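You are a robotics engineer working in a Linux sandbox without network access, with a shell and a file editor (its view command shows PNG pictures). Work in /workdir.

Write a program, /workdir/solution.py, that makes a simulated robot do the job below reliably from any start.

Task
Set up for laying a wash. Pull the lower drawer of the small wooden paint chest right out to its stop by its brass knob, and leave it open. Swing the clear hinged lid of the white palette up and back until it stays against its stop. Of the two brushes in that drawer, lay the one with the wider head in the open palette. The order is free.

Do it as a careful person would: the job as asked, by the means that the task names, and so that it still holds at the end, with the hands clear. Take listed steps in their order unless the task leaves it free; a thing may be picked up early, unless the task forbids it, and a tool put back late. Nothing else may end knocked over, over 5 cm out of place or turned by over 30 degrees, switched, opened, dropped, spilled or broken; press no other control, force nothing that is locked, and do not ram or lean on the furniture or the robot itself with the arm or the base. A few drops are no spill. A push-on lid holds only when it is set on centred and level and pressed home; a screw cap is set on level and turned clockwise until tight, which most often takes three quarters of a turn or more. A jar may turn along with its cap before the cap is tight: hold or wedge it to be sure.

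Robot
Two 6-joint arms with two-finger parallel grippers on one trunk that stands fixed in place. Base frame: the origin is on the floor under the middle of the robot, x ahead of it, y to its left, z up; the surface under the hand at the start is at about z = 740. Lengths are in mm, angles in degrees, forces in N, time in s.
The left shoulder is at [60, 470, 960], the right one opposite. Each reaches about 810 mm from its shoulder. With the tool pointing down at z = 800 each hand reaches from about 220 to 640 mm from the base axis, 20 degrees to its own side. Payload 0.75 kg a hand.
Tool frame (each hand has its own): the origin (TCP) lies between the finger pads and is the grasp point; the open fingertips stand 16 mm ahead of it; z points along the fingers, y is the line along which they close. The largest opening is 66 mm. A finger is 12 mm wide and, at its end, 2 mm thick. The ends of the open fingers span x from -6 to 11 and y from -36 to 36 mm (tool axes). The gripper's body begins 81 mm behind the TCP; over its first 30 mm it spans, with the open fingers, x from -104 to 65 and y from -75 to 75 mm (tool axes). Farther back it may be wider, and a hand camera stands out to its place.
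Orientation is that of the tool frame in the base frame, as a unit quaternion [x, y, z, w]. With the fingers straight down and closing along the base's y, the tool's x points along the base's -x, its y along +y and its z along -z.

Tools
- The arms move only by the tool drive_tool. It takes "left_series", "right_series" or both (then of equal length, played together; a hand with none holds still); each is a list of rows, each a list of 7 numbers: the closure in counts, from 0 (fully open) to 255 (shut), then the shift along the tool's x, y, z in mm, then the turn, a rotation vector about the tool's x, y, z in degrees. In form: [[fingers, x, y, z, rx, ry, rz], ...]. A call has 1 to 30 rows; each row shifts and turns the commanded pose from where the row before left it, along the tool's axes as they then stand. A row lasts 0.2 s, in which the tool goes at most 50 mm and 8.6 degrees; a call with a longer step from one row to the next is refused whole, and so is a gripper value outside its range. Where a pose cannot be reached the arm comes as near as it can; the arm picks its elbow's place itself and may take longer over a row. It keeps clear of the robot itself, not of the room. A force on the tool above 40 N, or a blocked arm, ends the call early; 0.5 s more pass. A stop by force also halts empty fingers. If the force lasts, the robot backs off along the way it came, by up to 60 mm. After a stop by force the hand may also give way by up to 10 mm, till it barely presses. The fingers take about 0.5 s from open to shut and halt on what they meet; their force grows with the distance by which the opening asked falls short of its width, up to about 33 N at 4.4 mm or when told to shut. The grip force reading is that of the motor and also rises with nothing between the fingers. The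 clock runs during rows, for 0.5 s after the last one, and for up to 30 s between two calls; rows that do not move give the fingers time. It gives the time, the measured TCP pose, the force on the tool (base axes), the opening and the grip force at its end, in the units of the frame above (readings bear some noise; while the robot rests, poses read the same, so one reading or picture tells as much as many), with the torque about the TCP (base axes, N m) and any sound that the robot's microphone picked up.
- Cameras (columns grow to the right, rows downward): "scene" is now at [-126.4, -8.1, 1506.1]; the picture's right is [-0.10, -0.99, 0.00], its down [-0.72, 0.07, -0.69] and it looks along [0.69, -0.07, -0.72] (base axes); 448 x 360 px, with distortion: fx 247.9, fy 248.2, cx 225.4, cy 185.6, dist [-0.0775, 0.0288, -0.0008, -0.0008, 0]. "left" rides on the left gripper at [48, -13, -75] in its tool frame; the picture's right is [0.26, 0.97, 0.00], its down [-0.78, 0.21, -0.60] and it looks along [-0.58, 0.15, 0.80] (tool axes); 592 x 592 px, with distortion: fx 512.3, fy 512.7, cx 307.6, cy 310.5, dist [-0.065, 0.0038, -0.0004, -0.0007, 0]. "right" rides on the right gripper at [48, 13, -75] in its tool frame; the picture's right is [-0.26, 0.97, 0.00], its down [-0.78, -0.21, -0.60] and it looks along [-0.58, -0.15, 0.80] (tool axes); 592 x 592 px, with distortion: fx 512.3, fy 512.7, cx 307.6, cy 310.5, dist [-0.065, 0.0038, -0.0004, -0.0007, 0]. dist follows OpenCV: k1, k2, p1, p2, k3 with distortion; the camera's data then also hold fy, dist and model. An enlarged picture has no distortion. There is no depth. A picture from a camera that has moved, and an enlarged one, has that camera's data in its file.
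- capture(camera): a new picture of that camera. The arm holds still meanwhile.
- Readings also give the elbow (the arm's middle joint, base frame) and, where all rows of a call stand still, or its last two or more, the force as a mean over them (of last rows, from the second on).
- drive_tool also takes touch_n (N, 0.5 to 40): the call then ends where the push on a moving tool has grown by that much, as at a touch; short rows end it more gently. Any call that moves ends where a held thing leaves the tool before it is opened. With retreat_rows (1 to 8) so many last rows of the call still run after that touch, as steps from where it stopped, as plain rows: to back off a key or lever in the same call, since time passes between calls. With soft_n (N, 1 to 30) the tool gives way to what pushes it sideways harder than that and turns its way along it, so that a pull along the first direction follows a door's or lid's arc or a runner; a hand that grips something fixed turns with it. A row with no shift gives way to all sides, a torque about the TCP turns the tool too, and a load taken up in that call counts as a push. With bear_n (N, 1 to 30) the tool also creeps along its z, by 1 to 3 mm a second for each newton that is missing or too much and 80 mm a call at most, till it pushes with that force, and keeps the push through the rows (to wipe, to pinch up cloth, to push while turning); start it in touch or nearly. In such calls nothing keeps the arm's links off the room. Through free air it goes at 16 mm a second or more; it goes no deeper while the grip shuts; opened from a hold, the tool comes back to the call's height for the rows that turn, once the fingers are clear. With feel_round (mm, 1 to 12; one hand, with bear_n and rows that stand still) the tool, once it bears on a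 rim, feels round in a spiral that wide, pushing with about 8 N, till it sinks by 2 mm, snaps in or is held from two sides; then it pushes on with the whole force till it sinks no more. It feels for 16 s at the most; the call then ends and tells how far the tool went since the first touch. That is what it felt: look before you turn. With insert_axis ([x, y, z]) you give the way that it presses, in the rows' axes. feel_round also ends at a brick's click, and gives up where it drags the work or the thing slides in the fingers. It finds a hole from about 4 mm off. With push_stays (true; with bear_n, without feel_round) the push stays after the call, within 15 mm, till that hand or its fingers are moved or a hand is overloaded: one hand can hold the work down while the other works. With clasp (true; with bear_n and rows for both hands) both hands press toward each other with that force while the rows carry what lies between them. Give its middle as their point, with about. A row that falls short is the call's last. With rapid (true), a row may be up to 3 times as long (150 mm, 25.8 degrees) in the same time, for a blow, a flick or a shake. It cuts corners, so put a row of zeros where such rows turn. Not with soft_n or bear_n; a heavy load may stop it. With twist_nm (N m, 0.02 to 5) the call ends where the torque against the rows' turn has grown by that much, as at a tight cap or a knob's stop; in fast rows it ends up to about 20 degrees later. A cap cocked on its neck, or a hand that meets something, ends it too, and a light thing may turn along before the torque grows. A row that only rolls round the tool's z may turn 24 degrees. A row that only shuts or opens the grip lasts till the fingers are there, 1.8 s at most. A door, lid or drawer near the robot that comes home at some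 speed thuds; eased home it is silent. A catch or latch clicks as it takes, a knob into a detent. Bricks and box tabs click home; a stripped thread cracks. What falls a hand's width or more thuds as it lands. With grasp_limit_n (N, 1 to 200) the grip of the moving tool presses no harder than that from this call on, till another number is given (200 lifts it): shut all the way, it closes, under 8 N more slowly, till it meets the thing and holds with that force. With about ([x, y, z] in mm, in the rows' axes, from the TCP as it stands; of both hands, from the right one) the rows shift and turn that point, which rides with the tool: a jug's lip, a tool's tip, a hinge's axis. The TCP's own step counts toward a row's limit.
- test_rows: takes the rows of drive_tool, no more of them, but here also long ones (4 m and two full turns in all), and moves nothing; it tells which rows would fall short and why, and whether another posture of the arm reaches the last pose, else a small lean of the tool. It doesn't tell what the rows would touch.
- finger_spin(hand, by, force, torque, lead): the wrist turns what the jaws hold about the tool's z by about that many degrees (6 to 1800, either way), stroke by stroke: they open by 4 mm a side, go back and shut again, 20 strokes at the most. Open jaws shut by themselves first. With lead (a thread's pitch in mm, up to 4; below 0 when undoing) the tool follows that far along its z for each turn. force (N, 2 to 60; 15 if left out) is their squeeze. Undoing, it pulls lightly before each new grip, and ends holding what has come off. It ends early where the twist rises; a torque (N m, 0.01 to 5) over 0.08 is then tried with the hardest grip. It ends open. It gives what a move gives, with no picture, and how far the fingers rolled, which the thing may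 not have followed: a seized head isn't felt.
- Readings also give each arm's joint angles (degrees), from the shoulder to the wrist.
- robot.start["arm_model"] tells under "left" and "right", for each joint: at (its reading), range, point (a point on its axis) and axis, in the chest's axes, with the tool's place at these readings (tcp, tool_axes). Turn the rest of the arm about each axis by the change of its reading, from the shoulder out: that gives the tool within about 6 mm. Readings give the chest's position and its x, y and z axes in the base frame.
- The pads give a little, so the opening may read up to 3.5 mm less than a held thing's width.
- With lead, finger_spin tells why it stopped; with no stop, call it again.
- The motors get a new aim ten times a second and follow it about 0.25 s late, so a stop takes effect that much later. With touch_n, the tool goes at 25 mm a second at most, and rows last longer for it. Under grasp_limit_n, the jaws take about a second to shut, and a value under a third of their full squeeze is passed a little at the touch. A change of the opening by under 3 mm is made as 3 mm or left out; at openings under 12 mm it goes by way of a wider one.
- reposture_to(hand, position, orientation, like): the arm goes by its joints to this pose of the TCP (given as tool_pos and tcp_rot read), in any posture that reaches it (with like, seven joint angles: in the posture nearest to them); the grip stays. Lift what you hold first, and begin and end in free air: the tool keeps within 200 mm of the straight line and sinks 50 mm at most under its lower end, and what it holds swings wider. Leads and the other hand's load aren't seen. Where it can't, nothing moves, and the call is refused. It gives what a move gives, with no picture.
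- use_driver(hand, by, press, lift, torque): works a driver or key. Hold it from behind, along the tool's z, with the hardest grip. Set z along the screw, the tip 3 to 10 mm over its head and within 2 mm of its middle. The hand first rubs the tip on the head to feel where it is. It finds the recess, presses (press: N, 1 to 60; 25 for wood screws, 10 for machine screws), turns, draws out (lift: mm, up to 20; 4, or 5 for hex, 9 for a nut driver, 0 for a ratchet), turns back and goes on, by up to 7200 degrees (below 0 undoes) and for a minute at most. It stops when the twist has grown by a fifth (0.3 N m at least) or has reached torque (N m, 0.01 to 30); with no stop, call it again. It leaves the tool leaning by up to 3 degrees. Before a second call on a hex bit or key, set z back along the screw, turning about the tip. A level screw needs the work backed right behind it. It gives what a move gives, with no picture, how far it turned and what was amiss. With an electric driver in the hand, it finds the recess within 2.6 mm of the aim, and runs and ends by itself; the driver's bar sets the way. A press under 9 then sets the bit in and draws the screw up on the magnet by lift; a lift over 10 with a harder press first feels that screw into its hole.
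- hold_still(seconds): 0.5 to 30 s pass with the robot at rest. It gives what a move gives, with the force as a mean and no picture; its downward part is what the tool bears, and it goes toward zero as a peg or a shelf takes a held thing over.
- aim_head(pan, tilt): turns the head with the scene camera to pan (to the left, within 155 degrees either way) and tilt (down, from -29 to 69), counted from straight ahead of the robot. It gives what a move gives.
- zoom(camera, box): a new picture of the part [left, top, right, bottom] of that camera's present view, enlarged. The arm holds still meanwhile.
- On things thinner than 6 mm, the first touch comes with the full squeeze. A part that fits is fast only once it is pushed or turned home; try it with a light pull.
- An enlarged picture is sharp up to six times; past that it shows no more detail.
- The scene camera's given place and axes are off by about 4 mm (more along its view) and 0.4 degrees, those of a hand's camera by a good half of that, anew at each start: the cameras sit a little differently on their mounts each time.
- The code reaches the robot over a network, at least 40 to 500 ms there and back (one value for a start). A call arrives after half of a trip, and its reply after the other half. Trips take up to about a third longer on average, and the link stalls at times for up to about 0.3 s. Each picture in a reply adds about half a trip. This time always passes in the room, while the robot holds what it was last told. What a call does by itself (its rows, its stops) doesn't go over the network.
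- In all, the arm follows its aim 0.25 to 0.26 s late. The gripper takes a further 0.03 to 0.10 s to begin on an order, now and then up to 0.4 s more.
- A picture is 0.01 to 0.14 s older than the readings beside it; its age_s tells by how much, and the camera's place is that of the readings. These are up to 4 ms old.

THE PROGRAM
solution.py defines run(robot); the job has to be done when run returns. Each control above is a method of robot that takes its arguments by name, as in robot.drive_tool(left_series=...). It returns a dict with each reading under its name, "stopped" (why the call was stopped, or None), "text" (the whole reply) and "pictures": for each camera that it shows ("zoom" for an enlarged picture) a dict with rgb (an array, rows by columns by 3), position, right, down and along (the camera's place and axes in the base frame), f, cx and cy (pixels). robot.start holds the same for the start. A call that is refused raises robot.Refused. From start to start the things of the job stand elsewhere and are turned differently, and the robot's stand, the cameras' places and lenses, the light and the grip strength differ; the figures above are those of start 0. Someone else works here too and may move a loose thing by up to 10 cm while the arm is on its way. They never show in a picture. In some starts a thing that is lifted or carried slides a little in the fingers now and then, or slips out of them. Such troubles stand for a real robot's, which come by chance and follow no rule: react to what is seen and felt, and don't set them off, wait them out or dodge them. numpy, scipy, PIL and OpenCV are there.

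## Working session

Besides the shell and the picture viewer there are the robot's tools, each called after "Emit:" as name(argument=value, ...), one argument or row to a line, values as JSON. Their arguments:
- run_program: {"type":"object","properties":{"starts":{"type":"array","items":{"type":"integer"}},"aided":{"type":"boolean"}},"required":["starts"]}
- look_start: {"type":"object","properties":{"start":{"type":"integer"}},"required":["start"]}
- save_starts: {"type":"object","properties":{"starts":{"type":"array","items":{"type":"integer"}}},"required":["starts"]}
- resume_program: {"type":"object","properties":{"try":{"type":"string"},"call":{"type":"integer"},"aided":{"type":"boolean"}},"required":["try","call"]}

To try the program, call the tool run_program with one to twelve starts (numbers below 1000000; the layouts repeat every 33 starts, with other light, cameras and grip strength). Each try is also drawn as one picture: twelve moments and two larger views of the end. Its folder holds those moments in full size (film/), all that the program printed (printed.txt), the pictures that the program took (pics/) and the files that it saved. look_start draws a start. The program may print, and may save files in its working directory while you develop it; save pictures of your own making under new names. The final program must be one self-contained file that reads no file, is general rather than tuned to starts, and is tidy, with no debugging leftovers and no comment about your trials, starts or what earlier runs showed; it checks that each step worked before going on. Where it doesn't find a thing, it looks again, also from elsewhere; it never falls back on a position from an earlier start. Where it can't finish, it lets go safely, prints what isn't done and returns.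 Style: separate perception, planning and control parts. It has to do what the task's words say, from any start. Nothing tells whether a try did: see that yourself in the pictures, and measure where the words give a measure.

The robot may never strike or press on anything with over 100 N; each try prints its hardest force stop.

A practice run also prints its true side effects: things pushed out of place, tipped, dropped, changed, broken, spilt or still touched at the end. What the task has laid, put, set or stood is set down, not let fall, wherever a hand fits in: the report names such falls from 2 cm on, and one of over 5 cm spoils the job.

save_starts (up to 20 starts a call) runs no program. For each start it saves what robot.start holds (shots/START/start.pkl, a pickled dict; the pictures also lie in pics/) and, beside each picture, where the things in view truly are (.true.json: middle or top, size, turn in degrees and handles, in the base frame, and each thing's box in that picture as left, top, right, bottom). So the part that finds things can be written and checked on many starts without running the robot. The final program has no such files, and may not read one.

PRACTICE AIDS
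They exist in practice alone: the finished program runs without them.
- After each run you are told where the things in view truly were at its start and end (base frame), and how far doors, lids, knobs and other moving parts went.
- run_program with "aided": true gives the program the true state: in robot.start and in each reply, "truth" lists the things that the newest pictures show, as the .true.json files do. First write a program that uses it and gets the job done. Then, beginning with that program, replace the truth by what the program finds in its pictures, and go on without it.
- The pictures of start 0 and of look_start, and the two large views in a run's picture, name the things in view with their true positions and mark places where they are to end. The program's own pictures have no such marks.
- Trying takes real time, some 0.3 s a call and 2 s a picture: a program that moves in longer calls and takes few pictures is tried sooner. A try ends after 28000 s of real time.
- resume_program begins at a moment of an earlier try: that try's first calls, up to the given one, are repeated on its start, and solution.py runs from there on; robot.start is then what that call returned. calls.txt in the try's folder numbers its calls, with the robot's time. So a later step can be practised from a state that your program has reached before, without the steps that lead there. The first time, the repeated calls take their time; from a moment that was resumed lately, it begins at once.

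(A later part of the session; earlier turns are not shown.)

```bash
cd /workdir; cat src/4_job.py
```

```text
# ======================================================================================
# The job
# ======================================================================================

HEAD_POSES = ((5, 52), (35, 55), (-25, 52), (5, 40))
PRY_FORCE = 17.0
PRY_STEP = 2.0
SHOVE_FORCE = 5.0
FLOOR_FORCE = 5.0
MOST_TROUBLES = 12


class Job:
    """Looks at the scene, does the next step that is missing, and looks again."""

    def __init__(self, robot):
        self.motion = Motion(robot)
        self.arms = self.motion.arms
        self.eyes = Eyes(robot)
        self.pry_force = PRY_FORCE
        self.palette = self.home = self.chest = self.board = self.paints = self.veiled = self.brush = None
        self.holder = self.grip = self.stop_seen = None
        self.lid_angle = self.travel = self.press_down = self.shoves = 0
        self.unlatched = self.pulled = False

    # ---- getting about ----

    @property
    def models(self):
        return {name: arm.model for name, arm in self.arms.items()}

    def other(self, arm):
        return next(other for other in self.arms.values() if other is not arm)

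    def furniture(self):
        return furniture(self.chest, self.travel)

    def things(self):
        return TRUNK if self.home is None else [*self.furniture(), *palette_boxes(self.palette, self.lid_angle)]

    def obstacles(self, arm):
        return [*ROOM, *self.things(), *arm_boxes(self.other(arm).model, self.other(arm).joints)]

    def go(self, arm, joints):
        load = place(np.linalg.inv(self.grip), BRUSH_OUTLINE) if arm is self.holder else NO_LOAD
        for waypoint in plan_transit(arm.model, arm.joints, joints, arm.width, self.obstacles(arm), load)[1:]:
            self.motion.follow({arm.name: waypoint}, 28)

    def begin(self, move, opening=None):
        if move.score == -np.inf:
            raise Trouble("the next move is out of reach")
        if opening is not None:
            self.motion.jaws(move.name, opening)
        self.go(self.arms[move.name], move.joints[0])

    def park(self):
        for arm in self.arms.values():
            if abs(arm.joints - parked(arm.model)).max() > 8:
                self.go(arm, parked(arm.model))

    def withdraw(self):
        """After a trouble, takes the fingers back from whatever they are at."""
        if self.holder and not holds_brush(self.holder.width):
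            self.holder = None
        for arm in self.arms.values():
            if arm is not self.holder and arm.opening == 0:
                self.motion.jaws(arm.name, arm.width + 14)
            for _ in range(3):
                with contextlib.suppress(Trouble):
                    escape = plan_escape(arm.model, arm.joints, arm.width, self.obstacles(arm))
                    self.motion.arrive({arm.name: escape}, 8, within=20)
                    break

    # ---- looking ----

    def palette_view(self, palette):
        return self.eyes.close_up(palette, (-135, -185, RIM_Z), (135, 185, RIM_Z))

    def board_view(self):
        return self.eyes.close_up(self.chest, (-70, -130, BOARD_Z), (320, 270, BOARD_Z))

    def look_from_hand(self, spot):
        arm = self.other(self.holder) if self.holder else self.arms["left" if spot[1] > 0 else "right"]
        for joints in plan_looks(arm.model, spot, 330, self.obstacles(arm), 2):
            self.motion.jaws(arm.name, FULL_OPENING)
            self.go(arm, joints)
            yield self.eyes.from_hand(arm)

    def find_palette(self):
        """Looks where the palette was, then at every light rectangle. Once known, it is told by its paints."""
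        def guesses():
            if self.palette is not None:
                yield self.palette
            yield from light_rectangles(self.eyes.overview(), TRAY_HALF + 3, RIM_Z - 6)

        for guess in guesses():
            if self.paints is None:
                palette, share = fit_tray(self.palette_view(guess), guess)
            else:
                guess = track_paint(self.paints, self.palette_view(guess), guess)
                palette, share = (None, 0) if guess is None else fit_rim(self.palette_view(guess), guess, (6, 3))
            note("share", share, guess, palette)
            if share > 0.5:
                return palette
        raise Trouble("the palette is not to be seen")

    def find_chest(self):
        for board in light_rectangles(self.eyes.overview(), BOARD_HALF, BOARD_Z):
            guess = board @ shift(-BOARD_MIDDLE * X)
            chest = fit_chest(self.eyes.close_up(guess, (0, -200, TABLE_Z), (20, 200, BOARD_Z)), guess)
            if chest is not None:
                return chest
        raise Trouble("the paint chest is not to be seen")

    def follow_chest(self):
        before, self.board = self.board, self.board_view()
        self.chest = track_chest(before, self.board, self.chest)

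    def find_brush(self):
        """Looks in the palette and in the drawer, from the head and then from a hand, and last over the table."""
        def from_head(spot):
            return [self.eyes.close_up(shift(spot), (-170, -190, 0), (170, 190, 0))]

        likely = [place(self.palette, TRAY_FLOOR * Z), place(self.chest, [-50, 0, DRAWER_FLOOR])]
        table = place(self.chest @ TABLE_EDGE, points(*grid((120, 320), (200, 0, 400, -200, 600)), TABLE_Z))
        for spots, look in ((likely, from_head), (likely[::-1], self.look_from_hand), (table, from_head)):
            for spot in spots:
                for brush in (b for view in look(spot) for b in find_brushes(view, spot + HANDLE_RADIUS * Z, 200)):
                    note("brush", brush.frame, brush.frame[2, 3], brush.width)
                    if is_wide(brush) and floor_at(brush.frame[:3, 3], self.palette, self.chest) == spot[2]:
                        return brush.frame
        raise Trouble("the wide brush is not to be seen")

    def first_look(self):
        for pan, tilt in HEAD_POSES:
            self.eyes.turn(pan, tilt)
            with contextlib.suppress(Trouble):
                self.chest, self.palette = self.find_chest(), self.find_palette()
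                self.home, view = self.palette, self.palette_view(self.palette)
                self.paints, self.veiled = paint_features(view, self.palette), vividness(view, self.palette)
                return
        raise Trouble("the palette and the paint chest are not both to be seen")

    def survey(self):
        """Sees where everything is and how far the job has got."""
        self.park()
        if self.home is None:
            self.first_look()
        self.palette = self.find_palette()
        clear = vividness(self.palette_view(self.palette), self.palette) / self.veiled
        self.lid_angle = LID_STOP if clear > 1.18 else 0.0
        if self.travel < 5:
            with contextlib.suppress(Trouble):
                self.chest = self.find_chest()
            self.board = self.board_view()
        else:
            self.follow_chest()
        self.travel = measure_travel(self.eyes.close_up(self.chest, (-200, -90, KNOB_Z), (40, 90, KNOB_Z)), self.chest)
        if self.pulled:
            self.stop_seen = self.stop_seen or self.travel
            self.pulled = self.travel > max(DRAWER_TRAVEL - 8, self.stop_seen - 4)
            note("stop", self.travel, self.stop_seen)
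        note("survey", self.palette, self.chest, clear, self.travel)
        self.brush = None
        if self.pulled and self.lid_angle and not self.holder:
            self.brush = self.find_brush()
            self.park()

    def calibrate(self):
        """Learns where the fingers of one arm truly are, from pictures of the palette."""
        arm = next(arm for arm in self.arms.values() if arm.model is arm.nominal)
        looks = []
        for joints in plan_looks(arm.nominal, place(self.palette, RIM_Z * Z), 330, self.obstacles(arm), 6):
            self.go(arm, joints)
            looks.append((arm.joints, self.eyes.picture(arm.name)))
        self.park()
        self.confirm_palette()
        model, share = fit_arm(arm.name, looks, self.paints, self.palette)
        note("cal", share)
        if share < 0.55:
            raise Trouble(f"the {arm.name} hand's pictures of the palette do not agree")
        arm.model = model

    # ---- the palette ----

    def confirm_palette(self, within=5.0):
        """Makes sure that the tray lies level where it did; gives the little that it has shifted."""
        view = self.palette_view(self.palette)
        guess = track_paint(self.paints, view, self.palette)
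        palette, share = fit_rim(view, self.palette) if guess is None else fit_rim(view, guess, (6, 3))
        note("confirm", share, mismatch(palette, self.palette), guess is not None and mismatch(guess, self.palette))
        if share < 0.25 or mismatch(palette, self.palette) > within:
            raise Trouble("the palette does not lie as it did")
        return (palette - self.palette)[:3, 3]

    def approach(self, moves):
        for move in sorted(moves, key=score_of):
            self.begin(move, FULL_OPENING)
        self.confirm_palette()
        self.motion.arrive(at(moves, 1))
        self.confirm_palette()

    def clasp(self, moves, force, pace):
        """Both hands press toward each other all through their moves, and then leave."""
        def squeeze(stage, force):
            paths = at(moves, stage)
            front, rear = (self.arms[name].model.tool(np.atleast_2d(path)[-1]) for name, path in paths.items())
            across = unit((rear - front)[:3, 3] * [1, 1, 0])
            self.motion.follow(paths, pace, dict(zip(paths, force * np.array([across - 0.12 * Z, -across]))))

        self.approach(moves)
        for stage, share in ((2, 0.15), (2, 1), (slice(3, -2), 1), (-3, 0)):
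            squeeze(stage, force * share)
        self.motion.arrive(at(moves, -2), 6, within=5)
        self.motion.arrive(at(moves, -1), within=10)

    def worth_shoving(self, goal):
        """Each further shove toward a goal needs a better reason."""
        return mismatch(goal, self.palette) > 3 + 3 * self.shoves

    def shove(self, goal):
        moves = plan_shove(self.models, self.palette, goal, self.furniture())
        note("shove", goal, moves)
        self.clasp(moves, SHOVE_FORCE, 6)
        self.shoves += 1

    def unlatch(self):
        end = plan_open_place(self.models, self.palette, self.home, self.chest, self.furniture())
        spot = plan_pry_place(self.models, self.palette, end, self.chest, self.furniture())
        if self.worth_shoving(spot):
            self.shove(spot)
        else:
            moves = plan_pry(self.models, self.palette, self.furniture())
            note("pry", moves)
            try:
                self.clasp(moves, self.pry_force, 4)
            except Overload:
                self.pry_force -= PRY_STEP
                raise
            self.pry_force += PRY_STEP
            self.unlatched, self.shoves = True, 0

    def swing(self):
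        """Swings the lid to its stop. If the tray rises with it, the catch still holds: it is set down again."""
        moves = plan_swing(self.models, self.palette, self.furniture())
        note("swing", moves)
        if total(moves) == -np.inf:
            raise Trouble("no arm can follow the lid")
        lift, last = moves[:1], moves[-1:]
        self.approach(lift)
        self.unlatched = False
        self.motion.arrive(at(lift, 2), 6)
        self.motion.follow(at(lift, [3, 4]), 6)
        try:
            self.confirm_palette(16)
        except Trouble:
            self.motion.arrive(at(lift, [3, 2, 1]), 5, within=5)
            raise
        self.motion.follow(at(lift, slice(5, -1)), 10)
        if len(moves) > 1:
            self.lid_angle = lid_angle_at(self.palette, self.arms[lift[0].name].tool) - 5
            with contextlib.suppress(Trouble):
                last = [displaced(self.models[last[0].name], last[0], self.confirm_palette(40))]
            self.begin(last[0], FULL_OPENING)
            self.motion.arrive(at(last, 1))
            self.motion.follow(at(last, slice(2, 6)), 8)
            self.motion.arrive(at(lift, -1), 8, within=10)
            self.motion.follow(at(last, slice(6, -1)), 10)
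        self.lid_angle = LID_STOP
        self.motion.arrive(at(last, -1), 8, within=10)

    def open_up(self):
        """Makes room for the lid and the drawer if need be, and opens the one that had better come first."""
        spot = plan_open_place(self.models, self.palette, self.home, self.chest, self.furniture())
        if self.worth_shoving(spot):
            self.shove(spot)
        elif not self.pulled and plan_opening(self.models, self.palette, self.chest)[0]:
            self.pull()
        else:
            self.swing()

    # ---- the drawer ----

    def pull(self):
        """Pulls a little beyond the drawer's travel. The chest is light: if it comes along early,
        the next pull bears down on the knob to keep it in place."""
        move = plan_pull(self.models, self.chest, self.travel, [*TRUNK, *palette_boxes(self.palette, self.lid_angle)])
        arm, chest = self.arms[move.name], self.chest
        self.begin(move, KNOB_OPENING)
        self.motion.arrive(at([move], 0))
        expected = place(chest, [-self.travel, 0, KNOB_Z])
        knob = find_knob(self.eyes.from_hand(arm), expected)
        if knob is None:
            raise Trouble("the knob is not where it was")
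        self.confirm_palette()
        moves = [displaced(arm.model, move, knob - expected)]
        self.motion.arrive(at(moves, 1), 7)
        if abs(self.motion.jaws(arm.name, 0) - KNOB_SIZE) > 5:
            raise Trouble("the fingers missed the knob")
        with contextlib.suppress(Slip):
            for stage in range(2, len(PULLS)):
                self.motion.follow(at(moves, stage), 8, {arm.name: -self.press_down * Z})
                self.follow_chest()
                self.travel = -place(np.linalg.inv(self.chest), arm.tool[:3, 3])[0]
                if mismatch(self.chest, chest) > 15:
                    self.press_down += 8
                    raise Trouble("the chest came along with its drawer")
            self.motion.follow(at(moves, -3), 8)
        note("pulled", move, knob - expected, self.travel, mismatch(self.chest, chest), arm.width)
        if stage < len(PULLS) - 1:
            raise Trouble("the knob slipped out of the fingers")
        self.motion.jaws(arm.name, KNOB_OPENING)
        self.travel, self.pulled, self.stop_seen = DRAWER_TRAVEL, True, None
        self.motion.arrive(at(moves, [-2, -1]), 8, within=10)

    # ---- the brush ----

    def check_hold(self, arm):
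        note("hold", arm.name, arm.width)
        if not holds_brush(arm.width):
            raise Trouble("the brush is not between the fingers")

    def pick(self):
        grip, move = plan_pick(self.models, self.brush, self.palette, self.things())
        arm = self.arms[move.name]
        self.begin(move, FULL_OPENING)
        self.motion.arrive(at([move], 0))
        aside = sight_handle(self.eyes.from_hand(arm), self.brush, GRIP_STATIONS[0])
        note("pick", move, aside)
        if aside is None:
            raise Trouble("the brush is not where it was")
        moves = [displaced(arm.model, move, aside * self.brush[:3, 1])]
        self.motion.jaws(arm.name, BRUSH_OPENING)
        self.motion.arrive(at(moves, [1, 2]), 8)
        self.motion.follow(at(moves, 3), 5, {arm.name: -FLOOR_FORCE * Z})
        note("floor", self.motion.miss(arm.name, moves[0].joints[3]))
        self.motion.jaws(arm.name, 0)
        self.check_hold(arm)
        self.holder, self.grip = arm, grip
        self.motion.follow(at(moves, [2, 1, 0]), 8)
        self.check_hold(arm)

    def hand_over(self):
        giver, taker = self.holder, self.other(self.holder)
        grip, (give, take) = plan_meeting(giver.model, self.grip, taker.model, self.palette, self.things())
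        note("meet", give, take)
        self.begin(give)
        self.motion.arrive(at([give], 1))
        self.check_hold(giver)
        self.begin(take, KNOB_OPENING)
        self.motion.arrive(at([take], 1), 7)
        self.motion.jaws(taker.name, 0)
        self.check_hold(taker)
        self.holder, self.grip = taker, grip
        self.motion.jaws(giver.name, KNOB_OPENING)
        self.motion.arrive(at([give], 0), 8, within=10)
        self.go(giver, parked(giver.model))

    def set_down(self, move):
        self.check_hold(self.holder)
        self.motion.arrive(at([move], [1, 2]), 8)
        self.motion.arrive(at([move], 3), 5, within=5)
        note("down", self.motion.miss(move.name, move.joints[3]))
        self.motion.jaws(move.name, BRUSH_OPENING)
        self.holder = None
        self.motion.arrive(at([move], [2, 1, 0]), 8, within=10)

    def move_brush(self):
        if not self.holder:
            self.pick()
        if plan_lay(self.holder.model, self.grip, self.palette, self.things()).score < EASY_SCORE:
            self.hand_over()
        move = plan_lay(self.holder.model, self.grip, self.palette, self.things())
        note("lay", move)
        self.begin(move)
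        self.confirm_palette()
        self.set_down(move)

    # ---- the whole ----

    def missing(self):
        laid = self.brush is not None and lies_in_tray(self.brush, self.palette)
        parts = (("the lid is not open", self.lid_angle == LID_STOP), ("the drawer is not pulled out", self.pulled),
                 ("the wide brush is not in the palette", laid))
        return [text for text, done in parts if not done]

    def next_step(self):
        if any(arm.model is arm.nominal for arm in self.arms.values()):
            return self.calibrate
        if not self.lid_angle:
            return self.open_up if self.unlatched else self.unlatch
        return self.move_brush if self.pulled else self.pull

    def leave(self):
        self.withdraw()
        if self.holder:
            move = plan_put_aside(self.holder.model, self.grip, self.chest, self.things())
            self.begin(move)
            self.set_down(move)
        self.park()


def run(robot):
    job = Job(robot)
    troubles = 0
    for _ in range(30):
        try:
            if troubles:
                job.withdraw()
            job.survey()
            if not job.missing() or troubles == MOST_TROUBLES:
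                break
            job.next_step()()
        except (Trouble, robot.Refused) as trouble:
            print("Trouble:", trouble)
            note("TROUBLE", trouble)
            troubles += 1
            if troubles > MOST_TROUBLES:
                break
    with contextlib.suppress(Trouble, robot.Refused):
        job.leave()
    print("Not done: " + "; ".join(job.missing()) if job.missing() else "Done.")
```

```bash
cd /workdir; cat src/0_geometry.py src/3_control.py
```

```text
"""Set up for laying a wash: open the palette and the lower drawer, lay the wide brush in the palette.

The parts are geometry, perception, planning, control and the job itself.
Lengths are in mm, angles in degrees, forces in N; poses are 4 x 4 matrices in the base frame.
"""
import contextlib
import itertools
from collections import namedtuple

import cv2
import numpy as np
from scipy import ndimage
from scipy.optimize import least_squares
from scipy.spatial.transform import Rotation

# ======================================================================================
# Geometry: the shapes of the things and of the arms
# ======================================================================================

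TABLE_Z = 740.0

# Palette frame: origin under the tray's middle, x toward the lid's tab, z as in the base frame.
TRAY_HALF = np.array([107.0, 156.0])
TRAY_FLOOR = 744.0
TRAY_TOP = 773.0
RIM_HALF = np.array([105.5, 154.3])
RIM_Z = 771.0
DIVIDER_Y = 122.0
LID_HALF = np.array([112.0, 161.0])
LID_Z = (775.0, 787.0)
TAB_X = 127.0
HINGE = np.array([-113.0, 0.0, 753.0])
LID_STOP = 109.0

# Chest frame: origin under the lower knob of the shut chest, x into the chest.
KNOB_Z = 781.0
UPPER_KNOB_Z = 847.0
KNOB_SIZE = 21.2
CHEST_FRONT = 19.0
BOARD_HALF = np.array([122.5, 192.5])
BOARD_MIDDLE = 128.0
BOARD_Z = 892.0
DRAWER_TRAVEL = 155.0
DRAWER_FLOOR = 756.0

# Brush frame: origin in the middle of the handle, x toward the head.
HANDLE_HALF = 74.0
HANDLE_RADIUS = 6.0
HANDLE_SHAPE = ((-HANDLE_HALF, 30.0, HANDLE_HALF), (4.5, 11.0, 8.5))
BRUSH_END = 136.0
WIDE_HEAD = 30.0

SIDES = {"left": 1.0, "right": -1.0}
FULL_OPENING = 66.0
TIP = 16.0
JOINT_LOW = np.array([-175.0, -104, 2, -175, -105, -175])
JOINT_HIGH = np.array([175.0, 70, 178, 175, 126, 175])
X, Y, Z = np.eye(3)


class Trouble(Exception):
    """A step did not work."""


def norm(v):
    return np.linalg.norm(v, axis=-1)


def unit(v):
    return v / norm(v)[..., None]


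def wrap(angle):
    return (angle + 180.0) % 360.0 - 180.0


def azimuth(v):
    return np.degrees(np.arctan2(v[..., 1], v[..., 0]))


def points(x, y, z):
    return np.stack(np.broadcast_arrays(x, y, z), -1).astype(float)


def grid(*values):
    """Every combination of the values, one array for each argument."""
    return np.array(list(itertools.product(*values)), float).T


def spin(axis, angle):
    a = np.radians(np.asarray(angle, float))[..., None, None]
    k = np.cross(np.eye(3), axis)
    return np.eye(3) + np.sin(a) * k + (1 - np.cos(a)) * (k @ k)


def pose(rot=np.eye(3), pos=np.zeros(3)):
    pos = np.asarray(pos, float)
    out = np.zeros(np.broadcast_shapes(rot.shape[:-2], pos.shape[:-1]) + (4, 4))
    out[..., :3, :3], out[..., :3, 3], out[..., 3, 3] = rot, pos, 1.0
    return out


def shift(by):
    return pose(pos=by)


def flat_pose(x, y, yaw):
    return pose(spin(Z, yaw), points(x, y, 0.0))


def yaw_of(frame):
    return azimuth(frame[..., :3, 0])


def turned_about(point, rot):
    return shift(point) @ pose(rot) @ shift(-point)


def small_turn(degrees):
    return Rotation.from_rotvec(np.radians(degrees)).as_matrix()


def turn_between(a, b):
    """The rotation vector that takes pose a to pose b, in a's axes."""
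    return np.degrees(Rotation.from_matrix(a[:3, :3].T @ b[:3, :3]).as_rotvec())


def place(frame, local):
    """Points given in a frame, in the base frame."""
    return (frame[..., :3, :3] @ np.asarray(local, float)[..., None])[..., 0] + frame[..., :3, 3]


def apart(a, b):
    """How far two poses of a thing differ: distance, and difference in heading."""
    return norm(a[..., :2, 3] - b[..., :2, 3]), abs(wrap(yaw_of(a) - yaw_of(b)))


def mismatch(a, b):
    """About how far the corners of a thing the size of the palette differ between two poses."""
    distance, turn = apart(a, b)
    return distance + 3 * turn


def blend(a, b, count):
    turn = turn_between(a, b)
    return np.array([pose(a[:3, :3] @ small_turn(turn * t), a[:3, 3] + (b - a)[:3, 3] * t)
                     for t in np.linspace(0, 1, count)])


def tool_rot(heading, dip, roll=0.0):
    """Fingers pointing along a heading and dipped below level; without roll the jaws close level."""
    return spin(Z, heading) @ spin(Y, dip) @ spin(X, roll) @ spin(Y, 90.0)


class ArmModel:
    """Kinematics of one arm. Its errors are six joint offsets, a shift of the shoulder,
    and a shift and a turn of the hand camera on its mount."""

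    UPPER = np.array([59.55, 0.0, 300.0])
    FORE = 300.0
    HAND = 199.8

    def __init__(self, name, errors=np.zeros(15)):
        side = SIDES[name]
        self.name = name
        self.offsets = errors[:6]
        self.signs = np.array([-side, 1, 1, -side, 1, -side])
        self.shoulder = np.array([60.0, 470.0 * side, 960.0]) + errors[6:9]
        self.lens = np.array([48.0, -13.0 * side, -75.0])
        self.gaze = np.array([-0.58, 0.15 * side, 0.80])
        self.mount = shift(errors[9:12]) @ turned_about(self.lens, small_turn(errors[12:]))

    def links(self, joints):
        """Tool pose, elbow and wrist at these joint readings."""
        a = np.moveaxis((joints + self.offsets) * self.signs, -1, 0)
        rot = spin(Z, a[0]) @ spin(Y, a[1])
        elbow = self.shoulder + rot @ self.UPPER
        rot = rot @ spin(Y, a[2] - 90)
        wrist = elbow + rot[..., 0] * self.FORE
        rot = rot @ spin(X, a[3]) @ spin(Y, a[4]) @ spin(X, a[5])
        return pose(rot @ spin(Y, 90), wrist + rot[..., 0] * self.HAND), elbow, wrist

    def tool(self, joints):
        return self.links(joints)[0]

    def solve(self, tool, bend):
        """Joint readings for tool poses, with the wrist bent one way (1) or the other (-1); NaN out of reach."""
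        wrist = tool[..., :3, 3] - self.HAND * tool[..., :3, 2] - self.shoulder
        upper, out, span = norm(self.UPPER), norm(wrist[..., :2]), norm(wrist)
        span = np.where((span < upper + self.FORE - 3) & (span > 150), span, np.nan)
        rise = np.arctan2(wrist[..., 2], out) + np.arccos((upper**2 + span**2 - self.FORE**2) / (2 * upper * span))
        fall = np.degrees(np.arctan2(upper * np.sin(rise) - wrist[..., 2], out - upper * np.cos(rise)))
        lean = np.degrees(np.arctan2(self.UPPER[2], self.UPPER[0]) - rise)
        m = spin(Y, -fall) @ spin(Z, -azimuth(wrist)) @ tool[..., :3, :3] @ spin(Y, -90)
        hand = np.degrees([np.arctan2(bend * m[..., 1, 0], -bend * m[..., 2, 0]),
                           bend * np.arccos(np.clip(m[..., 0, 0], -1, 1)),
                           np.arctan2(bend * m[..., 0, 1], bend * m[..., 0, 2])])
        return np.stack([azimuth(wrist), lean, fall - lean + 90, *hand], -1) * self.signs - self.offsets

    def levers(self, joints):
        """How far the fingertips go for a degree of each joint (6 x 3)."""
        tips = place(self.tool(joints + 0.01 * np.eye(7, 6)), TIP * Z)
        return (tips[:6] - tips[6]) / 0.01
# ======================================================================================
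# Control: from joint paths to rows, and the taking of pictures
# ======================================================================================

STIFFNESS = np.array([150.0, 265, 265, 100, 130, 17]) * 1000 * np.radians(1) ** 2
BLOCKED = 18.0


class Slip(Trouble):
    """A move ended because something came out from between the fingers."""


class Overload(Trouble):
    """A move ended because the force on a hand passed the robot's limit."""


class Arm:
    """One soft arm. To be at its aim, it is commanded beyond it by what its weight,
    the friction in its joints and the force that it is to exert take away."""

    def __init__(self, name, reading):
        self.name = name
        self.nominal = self.model = ArmModel(name)
        self.take(reading)
        self.opening = self.width
        self.aim, self.sense, self.push = self.joints, np.zeros(6), np.zeros(3)

    def take(self, reading):
        coarse = np.delete(reading[f"{self.name}_joint angles"], 2)
        tool = pose(Rotation.from_quat(reading[f"{self.name}_tcp_rot"]).as_matrix(), reading[f"{self.name}_tool_pos"])
        fine = self.nominal.solve(tool, 1 if coarse[4] > 0 else -1)
        self.joints = fine if abs(fine - coarse).max() < 0.5 else coarse
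        self.width = reading[f"{self.name}_gripper_width"]

    @property
    def tool(self):
        return self.model.tool(self.joints)

    def command(self):
        lean, elbow = np.radians(self.aim[1:3])
        upper, fore = 0.2 * np.cos(lean) + np.sin(lean), np.sin(lean + elbow)
        sag = np.array([0, upper + 0.75 * fore, 0.45 * fore, 0, 0, 0])
        friction = np.array([0.12, 0.1 + abs(0.45 * upper + 0.72 * fore), 0.1 + 0.5 * abs(fore), 0.1, 0.2, 0.1])
        give = self.nominal.levers(self.aim) @ self.push / STIFFNESS
        return self.nominal.tool(self.aim - sag + self.sense * friction + give)

    def step(self, aim, push, relax=False):
        """Moves the aim on, and gives the commanded poses before and after."""
        before = self.command()
        self.sense = np.zeros(6) if relax else np.clip(self.sense + (aim - self.aim) / 0.06, -1, 1)
        self.aim, self.push = aim, push
        return before, self.command()

    def rows(self, before, after, count):
        poses = blend(before, after, count + 1)
        closure = float(np.clip(255 * (1 - self.opening / FULL_OPENING), 0, 255))
        return [[closure, *(a[:3, :3].T @ (b - a)[:3, 3]).tolist(), *turn_between(a, b).tolist()]
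                for a, b in zip(poses, poses[1:])]


class Motion:
    """Drives both arms."""

    def __init__(self, robot):
        self.robot = robot
        self.arms = {name: Arm(name, robot.start) for name in SIDES}

    def _send(self, steps):
        series = {name: [] for name in steps[0]}
        for step in steps:
            count = int(max(max(norm((b - a)[:3, 3]) / 45, norm(turn_between(a, b)) / 8) for a, b in step.values())) + 1
            for name, (a, b) in step.items():
                series[name] += self.arms[name].rows(a, b, count)
        for first in range(0, max(map(len, series.values())), 30):
            reply = self.robot.drive_tool(**{f"{name}_series": rows[first:first + 30] for name, rows in series.items()})
            self.reply = reply
            for arm in self.arms.values():
                arm.take(reply)
            if reply["stopped"]:
                for arm in map(self.arms.get, series):
                    arm.aim, arm.sense, arm.push = arm.joints, np.array([0, 1.0, 1, 0, 0, 0]), np.zeros(3)
                why = reply["stopped"]
                raise (Slip if "left the tool" in why else Overload if "force" in why else Trouble)(why)

    def follow(self, paths, pace, push=None):
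        """Runs one or both arms through equally many joint waypoints, at about pace mm a row, easing in and out.
        With push (a force for each arm) they are in touch with something and build that force up on the way."""
        arms = [self.arms[name] for name in paths]
        knots = [np.vstack([arm.aim, paths[arm.name]]) for arm in arms]
        forces = [(arm.push, push[arm.name] if push else np.zeros(3)) for arm in arms]
        lengths = np.max([norm(np.diff(k, axis=0) * [9, 10, 8, 4, 5, 4]) for k in knots], 0) + 0.01
        marks = np.r_[0, np.cumsum(lengths)] / lengths.sum()
        count = int((lengths.sum() + max(norm(b - a) for a, b in forces)) / pace) + 3
        calls = count // 22 + 1
        ramp = np.linspace(0, 1, count // calls + 2)[1:]
        for call in range(calls):
            steps = [{arm.name: arm.step(np.array([np.interp(t, marks, column) for column in k.T]), a + (b - a) * t)
                      for arm, k, (a, b) in zip(arms, knots, forces)}
                     for t in (call + ramp * ramp * (3 - 2 * ramp)) / calls]
            if call == calls - 1:
                steps += [{arm.name: arm.step(arm.aim, arm.push, relax) for arm in arms}
                          for relax in (False, False, False, not push)]
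            self._send(steps)
        if not push:
            for arm in arms:
                arm.aim = arm.joints

    def arrive(self, paths, pace=12, within=1.2):
        """Follows paths through free air and corrects the end until the fingertips are there."""
        goals = {name: np.atleast_2d(path)[-1] for name, path in paths.items()}
        for _ in range(4):
            with contextlib.suppress(Slip):
                self.follow(paths, pace)
            misses = {name: norm(self.miss(name, goal)) for name, goal in goals.items()}
            note("miss", *misses.values(), within)
            if max(misses.values()) > within + BLOCKED:
                raise Trouble("a hand is held up on its way")
            paths = {name: goals[name] for name in goals if misses[name] > within}
            if not paths:
                break

    def miss(self, name, goal):
        arm = self.arms[name]
        return place(arm.tool, TIP * Z) - place(arm.model.tool(goal), TIP * Z)

    def jaws(self, name, opening):
        arm = self.arms[name]
        if abs(arm.opening - opening) > 1:
            arm.opening = opening
            self._send([{name: arm.step(arm.aim, arm.push)}] * 3)
        return arm.width


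class Eyes:
    """Takes the pictures."""

    def __init__(self, robot):
        self.robot = robot
        self.wide = View(robot.start["pictures"]["scene"])

    def turn(self, pan, tilt):
        self.robot.aim_head(pan=float(pan), tilt=float(tilt))

    def overview(self):
        self.wide = self.picture("scene")
        return self.wide

    def close_up(self, frame, low, high):
        corners = place(frame, grid(*zip(low, high)).T)
        return View(self.robot.zoom(camera="scene", box=self.wide.box_around(corners))["pictures"]["zoom"])

    def picture(self, camera):
        return View(self.robot.capture(camera=camera)["pictures"][camera])

    def from_hand(self, arm):
        """A hand camera's picture, with the camera where it truly is."""
        view = self.picture(arm.name)
        view.pose = arm.tool @ arm.model.mount @ np.linalg.inv(arm.nominal.tool(arm.joints)) @ view.pose
        return view
```

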